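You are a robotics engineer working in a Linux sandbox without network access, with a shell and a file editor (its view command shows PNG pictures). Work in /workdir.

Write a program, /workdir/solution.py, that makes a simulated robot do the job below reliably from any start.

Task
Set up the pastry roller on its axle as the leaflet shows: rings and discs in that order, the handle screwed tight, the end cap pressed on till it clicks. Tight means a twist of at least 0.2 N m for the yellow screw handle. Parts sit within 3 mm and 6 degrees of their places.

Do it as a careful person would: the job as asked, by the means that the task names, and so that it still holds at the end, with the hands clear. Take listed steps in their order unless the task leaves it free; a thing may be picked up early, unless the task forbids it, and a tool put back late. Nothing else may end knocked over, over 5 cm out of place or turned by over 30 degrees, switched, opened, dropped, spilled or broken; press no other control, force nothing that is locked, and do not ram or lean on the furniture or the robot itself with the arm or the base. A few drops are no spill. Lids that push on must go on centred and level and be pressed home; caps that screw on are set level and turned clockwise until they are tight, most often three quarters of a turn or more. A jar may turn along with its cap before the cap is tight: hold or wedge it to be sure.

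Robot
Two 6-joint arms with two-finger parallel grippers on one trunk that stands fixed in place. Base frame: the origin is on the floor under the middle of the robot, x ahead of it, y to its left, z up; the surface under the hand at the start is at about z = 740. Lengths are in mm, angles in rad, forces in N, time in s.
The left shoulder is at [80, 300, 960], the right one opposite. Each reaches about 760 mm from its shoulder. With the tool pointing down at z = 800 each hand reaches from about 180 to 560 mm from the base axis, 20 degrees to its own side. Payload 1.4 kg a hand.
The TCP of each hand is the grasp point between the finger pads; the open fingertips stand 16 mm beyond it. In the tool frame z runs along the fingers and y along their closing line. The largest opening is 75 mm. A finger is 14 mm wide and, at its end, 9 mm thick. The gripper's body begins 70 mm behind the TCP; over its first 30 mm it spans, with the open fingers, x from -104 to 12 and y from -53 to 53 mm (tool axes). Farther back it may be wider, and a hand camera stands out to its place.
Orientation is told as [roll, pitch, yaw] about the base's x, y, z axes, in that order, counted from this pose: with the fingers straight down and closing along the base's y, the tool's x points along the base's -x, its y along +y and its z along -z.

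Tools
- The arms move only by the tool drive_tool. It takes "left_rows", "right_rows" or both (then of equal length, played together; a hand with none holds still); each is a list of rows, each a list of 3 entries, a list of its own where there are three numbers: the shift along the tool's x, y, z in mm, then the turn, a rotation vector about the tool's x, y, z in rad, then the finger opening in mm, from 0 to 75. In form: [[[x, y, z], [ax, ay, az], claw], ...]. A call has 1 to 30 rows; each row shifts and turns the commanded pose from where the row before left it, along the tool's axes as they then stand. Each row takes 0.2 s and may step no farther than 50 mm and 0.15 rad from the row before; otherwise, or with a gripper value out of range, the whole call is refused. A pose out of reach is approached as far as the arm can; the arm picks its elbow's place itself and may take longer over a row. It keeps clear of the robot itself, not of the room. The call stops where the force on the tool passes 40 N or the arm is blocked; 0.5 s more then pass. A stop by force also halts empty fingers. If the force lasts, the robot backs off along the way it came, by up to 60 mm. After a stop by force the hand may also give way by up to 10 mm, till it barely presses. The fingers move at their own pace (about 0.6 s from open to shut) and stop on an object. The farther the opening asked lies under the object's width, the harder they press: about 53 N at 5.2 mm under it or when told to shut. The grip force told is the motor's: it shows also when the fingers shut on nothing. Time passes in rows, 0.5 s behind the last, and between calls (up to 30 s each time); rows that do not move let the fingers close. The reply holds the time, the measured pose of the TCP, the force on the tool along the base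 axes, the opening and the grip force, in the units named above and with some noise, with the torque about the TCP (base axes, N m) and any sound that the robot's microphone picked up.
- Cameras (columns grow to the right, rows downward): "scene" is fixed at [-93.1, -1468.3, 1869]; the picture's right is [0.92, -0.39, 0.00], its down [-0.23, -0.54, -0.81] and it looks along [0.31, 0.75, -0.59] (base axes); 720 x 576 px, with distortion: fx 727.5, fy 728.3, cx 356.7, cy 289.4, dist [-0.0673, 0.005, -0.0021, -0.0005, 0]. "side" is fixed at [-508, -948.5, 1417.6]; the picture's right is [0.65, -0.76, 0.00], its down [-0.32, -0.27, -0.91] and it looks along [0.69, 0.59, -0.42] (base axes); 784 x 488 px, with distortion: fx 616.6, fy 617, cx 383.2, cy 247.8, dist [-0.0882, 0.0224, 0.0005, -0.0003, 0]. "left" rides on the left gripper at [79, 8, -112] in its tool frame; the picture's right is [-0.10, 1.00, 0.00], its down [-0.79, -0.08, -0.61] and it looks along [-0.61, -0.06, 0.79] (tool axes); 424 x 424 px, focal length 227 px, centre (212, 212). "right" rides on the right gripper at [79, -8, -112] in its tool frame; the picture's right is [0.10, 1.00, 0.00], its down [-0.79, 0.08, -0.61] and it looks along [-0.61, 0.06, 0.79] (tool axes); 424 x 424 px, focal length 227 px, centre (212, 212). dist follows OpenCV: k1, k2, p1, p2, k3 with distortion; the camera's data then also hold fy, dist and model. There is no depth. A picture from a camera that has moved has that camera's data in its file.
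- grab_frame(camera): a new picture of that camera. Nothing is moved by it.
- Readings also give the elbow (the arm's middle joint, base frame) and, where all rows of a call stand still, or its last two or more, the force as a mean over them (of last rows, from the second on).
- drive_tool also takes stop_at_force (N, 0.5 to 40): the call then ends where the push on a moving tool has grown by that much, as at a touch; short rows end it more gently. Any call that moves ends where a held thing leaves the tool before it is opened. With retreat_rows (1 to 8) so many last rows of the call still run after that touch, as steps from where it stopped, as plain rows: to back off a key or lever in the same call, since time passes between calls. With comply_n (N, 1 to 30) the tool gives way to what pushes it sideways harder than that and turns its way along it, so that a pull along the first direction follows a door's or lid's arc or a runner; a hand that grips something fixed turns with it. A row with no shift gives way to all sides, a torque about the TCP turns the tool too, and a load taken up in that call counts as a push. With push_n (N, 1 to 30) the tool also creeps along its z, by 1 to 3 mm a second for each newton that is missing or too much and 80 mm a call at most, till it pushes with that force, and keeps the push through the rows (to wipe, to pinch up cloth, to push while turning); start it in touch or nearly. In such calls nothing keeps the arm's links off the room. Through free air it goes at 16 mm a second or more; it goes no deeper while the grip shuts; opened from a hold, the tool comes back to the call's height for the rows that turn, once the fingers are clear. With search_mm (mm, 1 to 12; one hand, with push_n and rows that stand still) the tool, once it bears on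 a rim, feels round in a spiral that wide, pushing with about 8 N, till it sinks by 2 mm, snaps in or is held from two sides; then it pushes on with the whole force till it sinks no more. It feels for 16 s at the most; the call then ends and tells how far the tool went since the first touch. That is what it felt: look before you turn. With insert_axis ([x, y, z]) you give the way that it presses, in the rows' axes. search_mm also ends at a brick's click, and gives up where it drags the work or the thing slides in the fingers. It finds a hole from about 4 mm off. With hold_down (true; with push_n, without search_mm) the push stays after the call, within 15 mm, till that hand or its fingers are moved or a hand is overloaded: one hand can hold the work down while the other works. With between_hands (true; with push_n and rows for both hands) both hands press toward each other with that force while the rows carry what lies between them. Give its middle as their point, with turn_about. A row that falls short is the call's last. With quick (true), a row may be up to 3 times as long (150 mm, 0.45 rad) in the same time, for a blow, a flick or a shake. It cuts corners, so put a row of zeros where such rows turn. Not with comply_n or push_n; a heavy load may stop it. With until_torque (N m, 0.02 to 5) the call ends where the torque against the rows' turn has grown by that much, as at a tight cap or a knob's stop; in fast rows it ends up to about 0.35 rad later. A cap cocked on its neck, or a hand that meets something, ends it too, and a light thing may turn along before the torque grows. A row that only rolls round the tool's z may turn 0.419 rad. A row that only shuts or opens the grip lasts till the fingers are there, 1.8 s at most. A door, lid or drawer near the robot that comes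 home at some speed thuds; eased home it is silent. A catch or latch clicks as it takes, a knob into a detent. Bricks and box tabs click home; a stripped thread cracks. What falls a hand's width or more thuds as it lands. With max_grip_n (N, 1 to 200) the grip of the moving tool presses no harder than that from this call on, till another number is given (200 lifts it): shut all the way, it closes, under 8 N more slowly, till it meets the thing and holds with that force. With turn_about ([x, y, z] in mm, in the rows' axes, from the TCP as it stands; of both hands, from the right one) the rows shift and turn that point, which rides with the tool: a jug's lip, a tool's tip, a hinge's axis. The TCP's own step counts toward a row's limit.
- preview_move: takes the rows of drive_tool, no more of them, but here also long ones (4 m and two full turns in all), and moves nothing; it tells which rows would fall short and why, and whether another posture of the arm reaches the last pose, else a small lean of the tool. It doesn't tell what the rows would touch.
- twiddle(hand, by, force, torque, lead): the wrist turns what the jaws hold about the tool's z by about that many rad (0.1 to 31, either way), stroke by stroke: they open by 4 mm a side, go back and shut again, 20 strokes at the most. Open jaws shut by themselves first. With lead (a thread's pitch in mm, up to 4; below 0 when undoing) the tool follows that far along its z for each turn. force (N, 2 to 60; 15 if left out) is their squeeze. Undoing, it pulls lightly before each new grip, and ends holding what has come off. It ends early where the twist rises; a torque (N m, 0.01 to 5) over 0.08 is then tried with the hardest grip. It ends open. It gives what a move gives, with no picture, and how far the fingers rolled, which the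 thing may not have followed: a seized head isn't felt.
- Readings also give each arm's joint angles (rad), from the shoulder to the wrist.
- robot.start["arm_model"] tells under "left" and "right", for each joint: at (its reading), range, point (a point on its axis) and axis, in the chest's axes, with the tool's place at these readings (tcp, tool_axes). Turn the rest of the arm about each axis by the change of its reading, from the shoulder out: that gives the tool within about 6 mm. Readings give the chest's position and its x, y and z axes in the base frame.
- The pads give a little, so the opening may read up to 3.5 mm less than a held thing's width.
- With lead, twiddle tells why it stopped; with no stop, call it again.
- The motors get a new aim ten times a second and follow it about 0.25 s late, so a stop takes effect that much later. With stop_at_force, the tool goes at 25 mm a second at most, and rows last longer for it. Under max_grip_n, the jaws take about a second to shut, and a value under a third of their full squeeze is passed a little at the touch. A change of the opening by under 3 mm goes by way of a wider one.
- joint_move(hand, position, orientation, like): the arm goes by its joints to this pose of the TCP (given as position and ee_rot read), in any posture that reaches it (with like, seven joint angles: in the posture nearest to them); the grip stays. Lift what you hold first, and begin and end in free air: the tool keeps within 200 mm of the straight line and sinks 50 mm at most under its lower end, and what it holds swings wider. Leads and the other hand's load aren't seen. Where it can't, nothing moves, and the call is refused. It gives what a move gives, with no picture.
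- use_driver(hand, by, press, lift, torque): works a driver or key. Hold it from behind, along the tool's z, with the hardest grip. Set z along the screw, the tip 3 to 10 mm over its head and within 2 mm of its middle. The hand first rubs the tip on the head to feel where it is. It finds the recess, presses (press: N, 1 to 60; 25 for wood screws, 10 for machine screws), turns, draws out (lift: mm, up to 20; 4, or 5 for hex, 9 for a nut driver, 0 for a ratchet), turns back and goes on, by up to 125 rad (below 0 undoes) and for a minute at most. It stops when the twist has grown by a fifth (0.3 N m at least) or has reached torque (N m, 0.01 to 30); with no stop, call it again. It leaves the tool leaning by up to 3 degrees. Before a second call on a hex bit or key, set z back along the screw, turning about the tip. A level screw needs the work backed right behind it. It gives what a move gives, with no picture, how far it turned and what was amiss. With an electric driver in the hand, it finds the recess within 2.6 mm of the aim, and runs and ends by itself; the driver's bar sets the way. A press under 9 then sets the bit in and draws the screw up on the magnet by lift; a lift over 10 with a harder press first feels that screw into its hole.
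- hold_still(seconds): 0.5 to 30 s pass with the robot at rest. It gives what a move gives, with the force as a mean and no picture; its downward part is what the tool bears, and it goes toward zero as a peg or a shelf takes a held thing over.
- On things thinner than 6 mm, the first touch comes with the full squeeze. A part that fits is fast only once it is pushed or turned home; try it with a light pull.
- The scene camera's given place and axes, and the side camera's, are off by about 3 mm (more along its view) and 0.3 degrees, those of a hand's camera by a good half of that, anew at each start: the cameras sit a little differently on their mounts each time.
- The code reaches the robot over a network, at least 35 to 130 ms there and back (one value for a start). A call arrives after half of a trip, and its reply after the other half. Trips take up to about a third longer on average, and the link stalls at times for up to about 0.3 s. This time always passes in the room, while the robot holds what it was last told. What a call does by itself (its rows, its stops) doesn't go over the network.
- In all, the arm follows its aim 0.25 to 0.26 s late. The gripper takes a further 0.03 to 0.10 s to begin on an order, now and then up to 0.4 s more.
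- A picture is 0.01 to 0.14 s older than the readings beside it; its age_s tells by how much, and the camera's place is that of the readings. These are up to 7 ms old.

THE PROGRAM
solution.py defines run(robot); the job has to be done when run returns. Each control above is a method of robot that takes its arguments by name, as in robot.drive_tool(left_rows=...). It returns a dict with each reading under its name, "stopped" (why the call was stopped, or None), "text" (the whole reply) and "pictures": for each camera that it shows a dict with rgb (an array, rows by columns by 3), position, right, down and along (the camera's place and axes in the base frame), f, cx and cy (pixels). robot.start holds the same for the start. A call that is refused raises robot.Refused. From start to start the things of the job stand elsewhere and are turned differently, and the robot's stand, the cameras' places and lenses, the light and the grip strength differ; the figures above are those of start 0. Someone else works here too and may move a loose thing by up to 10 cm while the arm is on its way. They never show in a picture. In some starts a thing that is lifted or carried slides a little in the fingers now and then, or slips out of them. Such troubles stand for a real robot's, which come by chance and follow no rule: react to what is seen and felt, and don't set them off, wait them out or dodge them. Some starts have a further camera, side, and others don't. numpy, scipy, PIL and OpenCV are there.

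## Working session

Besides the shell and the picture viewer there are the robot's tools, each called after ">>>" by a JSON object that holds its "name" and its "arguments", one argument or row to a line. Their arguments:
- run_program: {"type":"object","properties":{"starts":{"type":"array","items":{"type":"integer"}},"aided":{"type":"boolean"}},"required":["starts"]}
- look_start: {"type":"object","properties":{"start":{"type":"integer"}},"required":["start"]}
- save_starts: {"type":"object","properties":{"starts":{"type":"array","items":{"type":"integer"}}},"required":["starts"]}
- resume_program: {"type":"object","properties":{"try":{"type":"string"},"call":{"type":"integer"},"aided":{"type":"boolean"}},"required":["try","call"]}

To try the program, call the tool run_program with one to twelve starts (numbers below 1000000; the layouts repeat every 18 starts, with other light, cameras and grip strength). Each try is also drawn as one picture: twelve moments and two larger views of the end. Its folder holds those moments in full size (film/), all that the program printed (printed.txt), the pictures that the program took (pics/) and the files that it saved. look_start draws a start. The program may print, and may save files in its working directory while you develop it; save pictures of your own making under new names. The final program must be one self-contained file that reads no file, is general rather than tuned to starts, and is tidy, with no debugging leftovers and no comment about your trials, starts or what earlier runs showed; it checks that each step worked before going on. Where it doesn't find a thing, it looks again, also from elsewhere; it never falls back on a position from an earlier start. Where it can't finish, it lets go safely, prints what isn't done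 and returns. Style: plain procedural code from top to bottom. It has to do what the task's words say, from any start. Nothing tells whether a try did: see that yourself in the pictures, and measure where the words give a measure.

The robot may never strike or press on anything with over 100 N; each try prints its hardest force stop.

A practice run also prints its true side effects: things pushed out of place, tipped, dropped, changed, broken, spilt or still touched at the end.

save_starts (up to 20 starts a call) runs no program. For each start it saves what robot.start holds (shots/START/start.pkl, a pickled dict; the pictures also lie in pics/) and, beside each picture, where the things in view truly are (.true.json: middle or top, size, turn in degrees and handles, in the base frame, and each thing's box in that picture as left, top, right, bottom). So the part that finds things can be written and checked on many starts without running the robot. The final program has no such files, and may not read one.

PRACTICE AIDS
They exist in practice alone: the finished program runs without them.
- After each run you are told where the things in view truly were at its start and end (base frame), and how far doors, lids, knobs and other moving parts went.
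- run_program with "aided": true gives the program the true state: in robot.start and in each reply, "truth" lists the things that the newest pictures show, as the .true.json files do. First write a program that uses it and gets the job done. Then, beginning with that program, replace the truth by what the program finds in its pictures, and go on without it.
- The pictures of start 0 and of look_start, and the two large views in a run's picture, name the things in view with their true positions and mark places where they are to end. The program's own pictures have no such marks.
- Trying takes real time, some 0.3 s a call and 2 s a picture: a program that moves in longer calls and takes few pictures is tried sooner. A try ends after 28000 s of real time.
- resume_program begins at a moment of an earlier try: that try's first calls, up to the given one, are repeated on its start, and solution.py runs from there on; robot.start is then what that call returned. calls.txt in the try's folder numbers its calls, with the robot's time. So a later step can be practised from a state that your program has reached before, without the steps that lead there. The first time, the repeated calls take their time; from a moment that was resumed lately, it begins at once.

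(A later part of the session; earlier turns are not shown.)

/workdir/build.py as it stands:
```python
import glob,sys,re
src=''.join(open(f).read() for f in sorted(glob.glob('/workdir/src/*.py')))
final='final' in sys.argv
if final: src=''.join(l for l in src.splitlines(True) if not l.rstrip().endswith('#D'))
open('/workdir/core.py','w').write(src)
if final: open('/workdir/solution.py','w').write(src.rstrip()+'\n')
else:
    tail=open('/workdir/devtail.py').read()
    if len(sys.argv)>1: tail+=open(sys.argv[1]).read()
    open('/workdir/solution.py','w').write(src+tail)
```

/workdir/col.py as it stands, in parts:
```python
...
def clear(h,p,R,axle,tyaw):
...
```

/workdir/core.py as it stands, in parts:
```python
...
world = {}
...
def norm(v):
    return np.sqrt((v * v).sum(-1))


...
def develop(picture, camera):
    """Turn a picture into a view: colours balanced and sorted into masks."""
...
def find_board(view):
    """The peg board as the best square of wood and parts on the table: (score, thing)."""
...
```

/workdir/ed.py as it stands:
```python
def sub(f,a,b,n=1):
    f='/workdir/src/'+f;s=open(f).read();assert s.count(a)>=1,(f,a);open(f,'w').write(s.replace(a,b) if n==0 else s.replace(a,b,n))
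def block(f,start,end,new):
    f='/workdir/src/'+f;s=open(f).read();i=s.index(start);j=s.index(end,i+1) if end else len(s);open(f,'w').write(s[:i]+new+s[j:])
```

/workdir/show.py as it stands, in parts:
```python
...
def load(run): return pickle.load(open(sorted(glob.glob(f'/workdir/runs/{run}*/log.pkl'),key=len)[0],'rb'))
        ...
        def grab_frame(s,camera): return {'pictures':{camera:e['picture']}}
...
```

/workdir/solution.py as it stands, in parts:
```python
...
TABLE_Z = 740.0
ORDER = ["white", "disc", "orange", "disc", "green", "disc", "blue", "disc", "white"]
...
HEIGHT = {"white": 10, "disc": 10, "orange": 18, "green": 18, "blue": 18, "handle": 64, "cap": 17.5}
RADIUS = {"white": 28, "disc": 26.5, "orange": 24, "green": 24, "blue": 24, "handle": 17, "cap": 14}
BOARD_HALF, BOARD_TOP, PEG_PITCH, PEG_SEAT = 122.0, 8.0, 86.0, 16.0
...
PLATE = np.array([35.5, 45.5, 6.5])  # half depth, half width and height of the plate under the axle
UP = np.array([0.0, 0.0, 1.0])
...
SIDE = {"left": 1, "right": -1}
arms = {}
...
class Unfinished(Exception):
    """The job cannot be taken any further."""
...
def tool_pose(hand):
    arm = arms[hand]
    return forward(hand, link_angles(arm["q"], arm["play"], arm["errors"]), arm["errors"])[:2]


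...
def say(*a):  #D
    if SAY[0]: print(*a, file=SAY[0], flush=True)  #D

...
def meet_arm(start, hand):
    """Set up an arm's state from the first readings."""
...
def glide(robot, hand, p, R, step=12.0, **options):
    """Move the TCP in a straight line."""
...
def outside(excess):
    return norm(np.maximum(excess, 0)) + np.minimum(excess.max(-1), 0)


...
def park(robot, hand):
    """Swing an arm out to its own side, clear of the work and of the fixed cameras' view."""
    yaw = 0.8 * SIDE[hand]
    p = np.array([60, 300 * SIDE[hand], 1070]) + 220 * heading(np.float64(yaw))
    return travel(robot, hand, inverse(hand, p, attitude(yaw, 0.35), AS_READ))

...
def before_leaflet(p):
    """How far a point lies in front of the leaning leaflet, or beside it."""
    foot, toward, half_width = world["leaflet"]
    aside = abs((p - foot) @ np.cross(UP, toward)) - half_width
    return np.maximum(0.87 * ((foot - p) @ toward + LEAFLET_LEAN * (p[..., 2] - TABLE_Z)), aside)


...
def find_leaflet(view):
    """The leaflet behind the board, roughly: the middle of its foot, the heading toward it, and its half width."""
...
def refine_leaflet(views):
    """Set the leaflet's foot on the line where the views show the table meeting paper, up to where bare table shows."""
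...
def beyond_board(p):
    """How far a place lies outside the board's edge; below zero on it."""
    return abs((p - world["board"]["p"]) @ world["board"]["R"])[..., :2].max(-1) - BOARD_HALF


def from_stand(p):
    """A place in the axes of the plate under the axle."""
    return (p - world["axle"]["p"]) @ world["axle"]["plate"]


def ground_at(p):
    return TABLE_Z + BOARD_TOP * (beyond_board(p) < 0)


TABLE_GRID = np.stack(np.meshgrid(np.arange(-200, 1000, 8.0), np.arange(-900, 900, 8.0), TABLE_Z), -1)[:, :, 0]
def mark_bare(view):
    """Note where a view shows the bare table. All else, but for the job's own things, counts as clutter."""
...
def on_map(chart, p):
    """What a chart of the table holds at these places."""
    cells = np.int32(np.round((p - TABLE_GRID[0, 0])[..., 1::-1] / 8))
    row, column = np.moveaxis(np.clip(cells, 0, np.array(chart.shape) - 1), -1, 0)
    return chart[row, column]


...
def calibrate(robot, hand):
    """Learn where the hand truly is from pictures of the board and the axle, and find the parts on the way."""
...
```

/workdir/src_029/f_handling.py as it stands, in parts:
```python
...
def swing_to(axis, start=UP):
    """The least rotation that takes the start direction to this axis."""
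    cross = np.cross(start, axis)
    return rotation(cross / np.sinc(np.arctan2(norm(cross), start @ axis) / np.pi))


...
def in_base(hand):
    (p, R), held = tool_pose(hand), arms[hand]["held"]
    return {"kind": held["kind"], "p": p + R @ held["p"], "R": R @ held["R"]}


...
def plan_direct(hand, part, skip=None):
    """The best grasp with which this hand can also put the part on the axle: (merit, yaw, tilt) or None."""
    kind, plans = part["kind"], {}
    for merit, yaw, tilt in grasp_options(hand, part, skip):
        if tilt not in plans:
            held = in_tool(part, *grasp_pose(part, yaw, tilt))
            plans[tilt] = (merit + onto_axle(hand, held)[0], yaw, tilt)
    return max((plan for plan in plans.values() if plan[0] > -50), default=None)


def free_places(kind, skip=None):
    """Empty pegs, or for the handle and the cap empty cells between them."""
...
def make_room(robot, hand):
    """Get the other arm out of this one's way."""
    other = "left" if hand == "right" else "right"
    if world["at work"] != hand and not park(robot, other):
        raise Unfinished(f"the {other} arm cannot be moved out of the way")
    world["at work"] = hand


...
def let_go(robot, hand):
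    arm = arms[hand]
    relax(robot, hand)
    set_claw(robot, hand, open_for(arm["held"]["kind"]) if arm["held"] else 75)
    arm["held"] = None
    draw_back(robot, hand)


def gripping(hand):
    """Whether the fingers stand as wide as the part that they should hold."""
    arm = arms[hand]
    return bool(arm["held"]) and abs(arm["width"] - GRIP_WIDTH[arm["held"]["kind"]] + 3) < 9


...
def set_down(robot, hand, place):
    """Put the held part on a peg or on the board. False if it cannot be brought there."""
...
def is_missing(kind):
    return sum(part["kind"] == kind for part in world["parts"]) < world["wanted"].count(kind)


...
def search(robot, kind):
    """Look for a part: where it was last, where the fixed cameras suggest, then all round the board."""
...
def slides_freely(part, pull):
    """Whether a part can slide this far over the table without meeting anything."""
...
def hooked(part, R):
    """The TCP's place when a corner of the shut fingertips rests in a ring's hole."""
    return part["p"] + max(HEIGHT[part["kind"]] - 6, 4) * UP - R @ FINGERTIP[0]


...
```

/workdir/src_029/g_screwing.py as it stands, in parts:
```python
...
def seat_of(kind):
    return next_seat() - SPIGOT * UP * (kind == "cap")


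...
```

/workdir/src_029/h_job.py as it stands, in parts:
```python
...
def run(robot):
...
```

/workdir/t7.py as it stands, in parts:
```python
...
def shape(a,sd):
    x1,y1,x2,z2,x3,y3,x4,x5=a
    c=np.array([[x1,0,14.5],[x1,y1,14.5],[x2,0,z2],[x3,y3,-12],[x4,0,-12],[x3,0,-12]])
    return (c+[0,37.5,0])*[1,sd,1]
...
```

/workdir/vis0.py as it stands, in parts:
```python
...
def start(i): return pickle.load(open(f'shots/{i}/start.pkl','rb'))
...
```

```bash
cd /workdir && cat ed.py && ls shots | tr '\n' ' ' && cat > t65.py <<'E'
from core import *
import pickle,glob,json
for d in sorted(glob.glob('shots/*'),key=lambda d:int(d.split('/')[1]))[:36]:
    s=pickle.load(open(d+'/start.pkl','rb'));out=[]
    world.clear();world.update(tints={},gains={})
    ref=None
    for c in ['scene','side','left','right']:
        if c not in s['pictures']: out.append('%s -'%c);continue
        v=develop(s['pictures'][c],c);sc,b=find_board(v)
        if ref is None: ref=b
        out.append('%s %.2f d=%s'%(c,sc,'%.0f'%norm(b['p']-ref['p']) if b else None))
    print(d,*out)
E
python3 t65.py; grep -n "" src/h_job.py | head -60
```

```text
def sub(f,a,b,n=1):
    f='/workdir/src/'+f;s=open(f).read();assert s.count(a)>=1,(f,a);open(f,'w').write(s.replace(a,b) if n==0 else s.replace(a,b,n))
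def block(f,start,end,new):
    f='/workdir/src/'+f;s=open(f).read();i=s.index(start);j=s.index(end,i+1) if end else len(s);open(f,'w').write(s[:i]+new+s[j:])
0 1 10 11 12 13 14 15 16 17 2 3 4 5 6 7 8 9 shots/0 scene 1.06 d=0 side 0.95 d=14 left 0.20 d=664 right 0.97 d=36
shots/1 scene 1.13 d=0 side 0.85 d=16 left 1.12 d=4 right 1.07 d=0
shots/2 scene 1.10 d=0 side 0.86 d=4 left 1.13 d=12 right 1.09 d=12
shots/3 scene 1.14 d=0 side 0.81 d=17 left 1.16 d=20 right 1.00 d=52
shots/4 scene 0.95 d=0 side 1.06 d=24 left 1.07 d=4 right 0.93 d=28
shots/5 scene 1.19 d=0 side 0.96 d=13 left 0.67 d=47 right 0.33 d=42
shots/6 scene 1.07 d=0 side 1.08 d=17 left 0.62 d=36 right 1.00 d=14
shots/7 scene 1.10 d=0 side 0.95 d=25 left 0.66 d=25 right 1.01 d=23
shots/8 scene 1.06 d=0 side 0.79 d=12 left 1.10 d=8 right 0.88 d=57
shots/9 scene 1.11 d=0 side 0.90 d=16 left 0.22 d=680 right 0.83 d=14
shots/10 scene 1.20 d=0 side 0.99 d=9 left 0.20 d=368 right 0.66 d=57
shots/11 scene 1.04 d=0 side 0.80 d=13 left 1.11 d=6 right 1.04 d=14
shots/12 scene 1.13 d=0 side 1.02 d=9 left 1.05 d=6 right 0.11 d=474
shots/13 scene 1.10 d=0 side 0.92 d=9 left 1.13 d=17 right 1.05 d=14
shots/14 scene 1.15 d=0 side 0.91 d=4 left 1.13 d=23 right 0.16 d=20
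shots/15 scene 0.86 d=0 side 0.95 d=4 left 1.15 d=14 right 0.96 d=24
shots/16 scene 1.13 d=0 side 0.90 d=8 left 0.26 d=37 right 0.50 d=70
shots/17 scene 1.05 d=0 side 0.97 d=14 left 1.12 d=28 right 0.15 d=437
1:
2:
3:# ---------------------------------------------------------------- the job
4:
5:def survey(robot):
6:    """Find the board and the leaflet in the fixed cameras, then the axle and all parts with a hand's camera."""
7:    world.clear()
8:    world.update({"parts": [], "stack": [], "wanted": ORDER + ["handle", "cap"], "moved": set(), "last seen": {},
9:                  "at work": None, "heard": "", "tints": {}, "gains": {}, "bare": np.zeros(TABLE_GRID.shape[:2], bool),
10:                  "fixed cameras": [name for name in robot.start["pictures"] if name not in SIDE]})
11:    for hand in SIDE:
12:        meet_arm(robot.start, hand)
13:    view = develop(robot.start["pictures"]["scene"], "scene")
14:    world["board"] = find_board(view)[1]
15:    world["leaflet"] = find_leaflet(view)
16:    mark_bare(view)
17:    make_room(robot, "right")
18:    refine_leaflet([view] + calibrate(robot, "right"))
19:    for kind in HEIGHT:
20:        if is_missing(kind):
21:            search(robot, kind)
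22:    for p in world["parts"]: say(p["kind"], p["p"], "%.2f" % p["score"], p["level"])  #D
23:
24:
25:def stand_back(robot):
26:    """Set down what a hand still holds and take both arms clear of the work."""
27:    for hand in SIDE:
28:        try:
29:            if arms[hand]["held"]:
30:                put_aside(robot, hand)
31:            if "from clutter" in world and not arms[hand]["held"]:
32:                park(robot, hand)
33:        except (Unfinished, robot.Refused) as trouble:
34:            print(f"The {hand} arm stays where it is: {trouble}.")
35:
36:
37:def run(robot):
38:    try:
39:        survey(robot)
40:        for kind in ORDER + ["handle", "cap"]:
41:            _save("a_%d" % len(world["stack"]), robot)  #D
42:            rescue_parts(robot)
43:            mount(robot, kind)
44:        print("The roller is set up.")
45:    except (Unfinished, robot.Refused) as trouble:
46:        say(_tb.format_exc())  #D
47:        print(f"Not finished: {trouble}. Still to go on: {', '.join(NAMES[kind] for kind in world['wanted'])}.")
48:    stand_back(robot)
```

```bash
cd /workdir && grep -n "def put_aside" -A14 src/*.py && grep -n "def set_down" -A22 src/*.py && grep -n "def slides_freely" -A9 src/*.py && grep -n "def on_the_axle" -A42 src/*.py && grep -n "Fingertips that reach" -A3 src/*.py; for f in src/*.py; do echo "== $f"; head -3 $f | cat -A | cut -c1-40; tail -3 $f | cat -A | cut -c1-40; done
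```

```text
src/f_handling.py:365:def put_aside(robot, hand):
src/f_handling.py-366-    """Free the hand: set what it holds down on the board, or just open it if the part is gone."""
src/f_handling.py-367-    arm = arms[hand]
src/f_handling.py-368-    if gripping(hand):
src/f_handling.py-369-        for place in sorted(free_places(arm["held"]["kind"]), key=lambda place: norm(place - tool_pose(hand)[0])):
src/f_handling.py-370-            if not gripping(hand) or set_down(robot, hand, place):
src/f_handling.py-371-                break
src/f_handling.py-372-    if arm["held"] and not gripping(hand):
src/f_handling.py-373-        world["last seen"][arm["held"]["kind"]] = np.r_[tool_pose(hand)[0][:2], TABLE_Z]
src/f_handling.py-374-        let_go(robot, hand)
src/f_handling.py-375-
src/f_handling.py-376-
src/f_handling.py-377-# ---------------------------------------------------------------- parts that are missing or out of reach
src/f_handling.py-378-
src/f_handling.py-379-def is_missing(kind):
src/f_handling.py:347:def set_down(robot, hand, place):
src/f_handling.py-348-    """Put the held part on a peg or on the board. False if it cannot be brought there."""
src/f_handling.py-349-    arm = arms[hand]
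src/f_handling.py-350-    kind = arm["held"]["kind"]
src/f_handling.py-351-    merit, yaw = best_carry(hand, arm["held"], [place, place + 30 * UP])
src/f_handling.py-352-    pose = line_up(robot, hand, place + 8 * UP, yaw) if merit > -50 else None
src/f_handling.py-353-    if pose is None:
src/f_handling.py-354-        return False
src/f_handling.py-355-    p, R = pose
src/f_handling.py-356-    settle(robot, hand, p + 4 * UP, R)
src/f_handling.py-357-    fingertips = p[2] + 16 * R[2, 2] - 7 * abs(R[2, 0])
src/f_handling.py-358-    sink(robot, hand, p - min(7.5, fingertips - TABLE_Z - BOARD_TOP - 1) * UP, R, (2, 4))
src/f_handling.py-359-    world["parts"].append({**new_thing(kind, place), "score": 0.6, "level": True})
src/f_handling.py-360-    world["moved"].add(kind)
src/f_handling.py-361-    let_go(robot, hand)
src/f_handling.py-362-    return True
src/f_handling.py-363-
src/f_handling.py-364-
src/f_handling.py-365-def put_aside(robot, hand):
src/f_handling.py-366-    """Free the hand: set what it holds down on the board, or just open it if the part is gone."""
src/f_handling.py-367-    arm = arms[hand]
src/f_handling.py-368-    if gripping(hand):
src/f_handling.py-369-        for place in sorted(free_places(arm["held"]["kind"]), key=lambda place: norm(place - tool_pose(hand)[0])):
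src/f_handling.py:421:def slides_freely(part, pull):
src/f_handling.py-422-    """Whether a part can slide this far over the table without meeting anything."""
src/f_handling.py-423-    way = part["p"] + np.linspace(0.2, 1, 9)[:, None] * pull
src/f_handling.py-424-    room = [beyond_board(way), outside(abs(from_stand(way)[:, :2]) - PLATE[:2]), before_leaflet(way),
src/f_handling.py-425-            on_map(world["from clutter"], way) * on_map(world["bare"], way)]
src/f_handling.py-426-    room += [norm((way - other["p"])[:, :2]) - RADIUS[other["kind"]] for other in world["parts"] if other is not part]
src/f_handling.py-427-    return np.min(room) > RADIUS[part["kind"]] + 3
src/f_handling.py-428-
src/f_handling.py-429-
src/f_handling.py-430-def hooked(part, R):
src/g_screwing.py:99:def on_the_axle(view, kind):
src/g_screwing.py-100-    """The best fit of a part of this kind on the axle, anywhere from its seat up to where it enters."""
src/g_screwing.py-101-    seat, fits = seat_of(kind), []
src/g_screwing.py-102-    for rise in np.arange(0, entry_of(kind)[2] - seat[2] + 3, 4):
src/g_screwing.py-103-        part, share = fit_thing(view, new_thing(kind, seat + rise * UP), [1, 1, 2, 0.02, 0.02, 0.1], fixtures(), (3, 2))
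src/g_screwing.py-104-        part = fit_closely(view, part, [1, 1, 1, 0.02, 0.02, 0.1], fixtures())
src/g_screwing.py-105-        if kind == "white":  # its colour has no outline against a pale wall, so its face is judged too
src/g_screwing.py-106-            face = project(view, part["p"] + circle(17, HEIGHT[kind]))
src/g_screwing.py-107-            share = max(share, sample(view["masks"]["grey"], face).mean() - 0.2)
src/g_screwing.py-108-        fits.append({**part, "score": min(part["score"], share + 0.3), "level": False})
src/g_screwing.py-109-        if fits[0]["score"] > 0.75:
src/g_screwing.py-110-            break
src/g_screwing.py-111-    best = max(fits, key=lambda fit: fit["score"])
src/g_screwing.py-112-    say("  on axle", kind, best["p"] - seat, best["R"][:, 2], "%.2f" % best["score"], len(fits))  #D
src/g_screwing.py-113-    return best
src/g_screwing.py-114-
src/g_screwing.py-115-
src/g_screwing.py-116-def check_seat(robot, hand, kind, view):
src/g_screwing.py-117-    """Whether a part has reached its seat, by up to three views. One that hangs at the tip counts as loose again."""
src/g_screwing.py-118-    fits, views = [], [view] if view else []
src/g_screwing.py-119-    for attempt in range(3):
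src/g_screwing.py-120-        if len(views) <= len(fits):
src/g_screwing.py-121-            view = look_at(robot, hand, seat_of(kind), 190, 300, [view["q"] for view in views])
src/g_screwing.py-122-            views += [view] if view else []
src/g_screwing.py-123-        fits += [on_the_axle(view, kind) for view in views[len(fits):]]
src/g_screwing.py-124-        low = fits and fits[-1]["score"] > 0.55 and fits[-1]["p"][2] < seat_of(kind)[2] + 3
src/g_screwing.py-125-        if low and (kind != "cap" or has_clicked()):
src/g_screwing.py-126-            world["stack"].append({**fits[-1], "p": seat_of(kind), "R": swing_to(UP, fits[-1]["R"][:, 2]) @ fits[-1]["R"]})
src/g_screwing.py-127-            world["wanted"].remove(kind)
src/g_screwing.py-128-            return True
src/g_screwing.py-129-    best = max(fits, key=lambda fit: fit["score"], default={"score": 0})
src/g_screwing.py-130-    if best["score"] > 0.7:
src/g_screwing.py-131-        if kind == "handle" or best["p"][2] < entry_of(kind)[2] - 25:
src/g_screwing.py-132-            raise Unfinished(f"the {NAMES[kind]} is stuck short of its seat")
src/g_screwing.py-133-        world["parts"].append(best)
src/g_screwing.py-134-    return False
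src/g_screwing.py-135-
src/g_screwing.py-136-
src/g_screwing.py-137-def mount(robot, kind):
src/g_screwing.py-138-    """Put the next part on the roller and see that it sits in its place."""
src/g_screwing.py-139-    for _ in range(6):
src/g_screwing.py-140-        hand = fetch(robot, kind)
src/g_screwing.py-141-        if put_on(robot, hand):
src/f_handling.py:27:    # Fingertips that reach under a white ring would pinch the disc that it is put on.
src/f_handling.py-28-    ground = np.maximum(ground_at(tips), lowest - (3 if part["kind"] == "white" else 8 if part.get("level", True) else 1))
src/f_handling.py-29-    height = np.maximum(GRIP_HEIGHT[part["kind"]], (ground + 1.5 - tips[..., 2]).max(-1) / axis[2])
src/f_handling.py-30-    return part["p"] + height[..., None] * axis - R @ PAD, R
== src/a_geometry.py
"""Set up the pastry roller: rings and d
$
Lengths are in mm and angles in rad, in 
    return p + R @ place, R @ axes$
$
$
== src/a_zdev.py
np.set_printoptions(suppress=True, linew
SAY = [None]  #D$
def say(*a):  #D$
SAY = [None]  #D$
def say(*a):  #D$
    if SAY[0]: print(*a, file=SAY[0], fl
== src/b_motion.py
$
# --------------------------------------
$
    p = np.array([60, 300 * SIDE[hand], 
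    return travel(robot, hand, inverse(h
$
== src/c_vision.py
# --------------------------------------
$
def colour_masks(image):$
    return {**fitted, "kind": part["kind
$
$
== src/d_survey.py
# --------------------------------------
$
def in_workspace(p):$
            kept.append(part)$
    world["parts"] = kept$
    mark_bare(view)$
== src/e_looking.py
$
# --------------------------------------
$
    review()$
    return views$
$
== src/f_handling.py
$
# --------------------------------------
$
    say("  down", deepest, tool_pose(han
    return True$
$
== src/g_screwing.py
$
def swing(robot, hand, place, R, step=0.
    """Turn the hand about the upright a
                return$
    raise Unfinished(f"the {NAMES[kind]}
$
== src/h_job.py
$
$
# --------------------------------------
        say(_tb.format_exc())  #D$
        print(f"Not finished: {trouble}.
    stand_back(robot)$
```

```bash
cd /workdir && cat > e5.py <<'E'
from ed import *
block('f_handling.py','def put_aside(','# ---------------------------------------------------------------- parts that are missing','''def room_on_table(places, skip=None):
    """How far these places on the table lie from anything else."""
    room = [beyond_board(places), outside(abs(from_stand(places)[:, :2]) - PLATE[:2]), before_leaflet(places),
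            on_map(world["from clutter"], places) * on_map(world["bare"], places)]
    room += [norm((places - part["p"])[:, :2]) - RADIUS[part["kind"]] for part in world["parts"] if part is not skip]
    return np.min(room, 0)


def put_aside(robot, hand):
    """Free the hand: set what it holds on the board, else on the table, else on whatever lies under it."""
    arm = arms[hand]
    if not arm["held"]:
        return
    kind, table = arm["held"]["kind"], TABLE_GRID[::6, ::6].reshape(-1, 3)
    for places in (free_places(kind), table[room_on_table(table) > RADIUS[kind] + 25]):
        for place in sorted(places, key=lambda place: norm(place - tool_pose(hand)[0]))[:9]:
            if gripping(hand) and set_down(robot, hand, place):
                return
    p, R = tool_pose(hand)
    if gripping(hand):
        glide(robot, hand, p - (in_base(hand)["p"][2] - TABLE_Z) * UP, R, step=5, push=0, stop_at_force=12)
    world["last seen"][kind] = np.r_[p[:2], TABLE_Z]
    let_go(robot, hand)


''')
block('f_handling.py','def slides_freely(','def hooked(','''def slides_freely(part, pull):
    """Whether a part can slide this far over the table without meeting anything."""
    return room_on_table(part["p"] + np.linspace(0.2, 1, 9)[:, None] * pull, part).min() > RADIUS[part["kind"]] + 3


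''')
sub('f_handling.py','"""Put the held part on a peg or on the board. False','"""Put the held part on a peg, the board or the table. False')
sub('f_handling.py','fingertips - TABLE_Z - BOARD_TOP - 1) * UP','fingertips - ground_at(place) - 1) * UP')
sub('f_handling.py','''    ground = np.maximum(ground_at(tips), lowest - (3 if part["kind"] == "white" else 8 if part.get("level", True) else 1))
''','''    under = 3 if part["kind"] == "white" else 8 if part.get("level", True) else 1
    ground = np.maximum(ground_at(tips), lowest - under)
''')
sub('g_screwing.py','''    best = max(fits, key=lambda fit: fit["score"])
    say("  on axle", kind, best["p"] - seat, best["R"][:, 2], "%.2f" % best["score"], len(fits))  #D
    return best
''','''    best = max(fits, key=lambda fit: fit["score"])  #D
    say("  on axle", kind, best["p"] - seat, best["R"][:, 2], "%.2f" % best["score"], len(fits))  #D
    return max(fits, key=lambda fit: fit["score"])
''')
sub('g_screwing.py','''            world["stack"].append({**fits[-1], "p": seat_of(kind), "R": swing_to(UP, fits[-1]["R"][:, 2]) @ fits[-1]["R"]})
''','''            R = fits[-1]["R"]
            world["stack"].append({"kind": kind, "p": seat_of(kind), "R": swing_to(UP, R[:, 2]) @ R})
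''')
sub('g_screwing.py','    for attempt in range(3):\n        if len(views)','    for _ in range(3):\n        if len(views)')
block('h_job.py','def survey(','def run(','''def first_look(robot):
    """Find the board and the leaflet behind it, trying one camera after another. Gives the view that shows them."""
    for camera in 2 * (world["fixed cameras"] + list(SIDE)):
        view = develop(robot.grab_frame(camera=camera)["pictures"][camera], camera)
        score, world["board"] = find_board(view)
        if score > 0.7:
            world["leaflet"] = find_leaflet(view)
            mark_bare(view)
            return view
    raise Unfinished("the peg board is not to be found")


def survey(robot):
    """Find the board roughly, then the axle and all parts with a hand's camera."""
    world.clear()
    world.update({"parts": [], "stack": [], "wanted": ORDER + ["handle", "cap"], "moved": set(), "last seen": {},
                  "at work": None, "heard": "", "tints": {}, "gains": {}, "bare": np.zeros(TABLE_GRID.shape[:2], bool),
                  "fixed cameras": sorted(set(robot.start["pictures"]) - set(SIDE))})
    for hand in SIDE:
        meet_arm(robot.start, hand)
    view = first_look(robot)
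    make_room(robot, "right")
    refine_leaflet([view] + calibrate(robot, "right"))
    for kind in HEIGHT:
        if is_missing(kind):
            search(robot, kind)
    for p in world["parts"]: say(p["kind"], p["p"], "%.2f" % p["score"], p["level"])  #D


def stand_back(robot):
    """Set down what a hand still holds and take both arms clear of the work."""
    for hand in SIDE if world["at work"] else ():
        try:
            put_aside(robot, hand)
            park(robot, hand)
        except robot.Refused as trouble:
            print(f"The {hand} arm stays where it is: {trouble}.")


''')
s=open('build.py').read()
s=s.replace("src=''.join(open(f).read() for f in sorted(glob.glob('/workdir/src/*.py')))\nfinal='final' in sys.argv\nif final: src=''.join(l for l in src.splitlines(True) if not l.rstrip().endswith('#D'))\n",
"final='final' in sys.argv\nparts=[''.join(l for l in open(f) if not (final and l.rstrip().endswith('#D'))).strip('\\n') for f in sorted(glob.glob('/workdir/src/*.py'))]\nsrc='\\n\\n\\n'.join(p for p in parts if p)+'\\n'\n")
open('build.py','w').write(s)
E
python3 e5.py && grep -n 'world\["stack"\]' src/*.py | grep -v '#D' && python3 build.py final && awk 'length>120 {print FILENAME": "FNR": "length}' solution.py; python3 - <<'E'
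import re,ast
s=open('/workdir/solution.py').read()
print(len(s.splitlines()), 'triple blanks', len(re.findall(r'\n\n\n\n',s)))
t=ast.parse(s)
names=[n.name for n in t.body if isinstance(n,(ast.FunctionDef,ast.ClassDef))]+[x.id for n in t.body if isinstance(n,ast.Assign) for tg in n.targets for x in ast.walk(tg) if isinstance(x,ast.Name)]
used={}
for n in ast.walk(t):
    if isinstance(n,ast.Name) and isinstance(n.ctx,ast.Load): used[n.id]=used.get(n.id,0)+1
print('unused globals',[n for n in names if n not in used])
import builtins
for f in [n for n in t.body if isinstance(n,ast.FunctionDef)]:
    st={n.id for n in ast.walk(f) if isinstance(n,ast.Name) and isinstance(n.ctx,ast.Store)}|{a.arg for n in ast.walk(f) if isinstance(n,ast.arguments) for a in n.args+([n.kwarg] if n.kwarg else [])}|{n.name for n in ast.walk(f) if isinstance(n,(ast.FunctionDef,ast.ExceptHandler)) and n is not f and n.name}
    ld={n.id for n in ast.walk(f) if isinstance(n,ast.Name) and isinstance(n.ctx,ast.Load)}
    u=st-ld-{'_'};m=ld-st-set(names)-set(dir(builtins))-{'np','cv2','suppress','least_squares'}
    if u or m: print(f.name,'unused',u,'undefined',m)
E
```

```text
src/b_motion.py:161:             for part in world["parts"] + world["stack"] if part is not skip]
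src/d_survey.py:163:    for part in world["stack"]:
src/e_looking.py:156:    if world["stack"] and norm((target - world["axle"]["p"])[:2]) > 45:
src/e_looking.py:193:            if not world["stack"] and (axle := find_axle([place_camera(hand, view) for view in views])):
src/f_handling.py:57:    return world["axle"]["p"] + (AXLE_SEAT + sum(HEIGHT[part["kind"]] for part in world["stack"])) * UP
src/f_handling.py:144:    stack = world["stack"]
src/f_handling.py:146:        world["stack"] = world["stack"] + [new_thing(earlier, next_seat())]
src/f_handling.py:148:    world["stack"] = stack
src/g_screwing.py:127:            world["stack"].append({"kind": kind, "p": seat_of(kind), "R": swing_to(UP, R[:, 2]) @ R})
1932 triple blanks 0
unused globals ['run']
plan_direct unused {'kind'} undefined set()
screw_on unused {'p'} undefined set()
```

```bash
cd /workdir && python3 - <<'E'
from ed import *
sub('f_handling.py','    kind, plans = part["kind"], {}\n','    plans = {}\n')
E
grep -n "def plan_direct" -A10 src/f_handling.py; python3 build.py && python3 -c "import solution"
```

```text
123:def plan_direct(hand, part, skip=None):
124-    """The best grasp with which this hand can also put the part on the axle: (merit, yaw, tilt) or None."""
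125-    plans = {}
126-    for merit, yaw, tilt in grasp_options(hand, part, skip):
127-        if tilt not in plans:
128-            held = in_tool(part, *grasp_pose(part, yaw, tilt))
129-            plans[tilt] = (merit + onto_axle(hand, held)[0], yaw, tilt)
130-    return max((plan for plan in plans.values() if plan[0] > -50), default=None)
131-
132-
133-def free_places(kind, skip=None):
```

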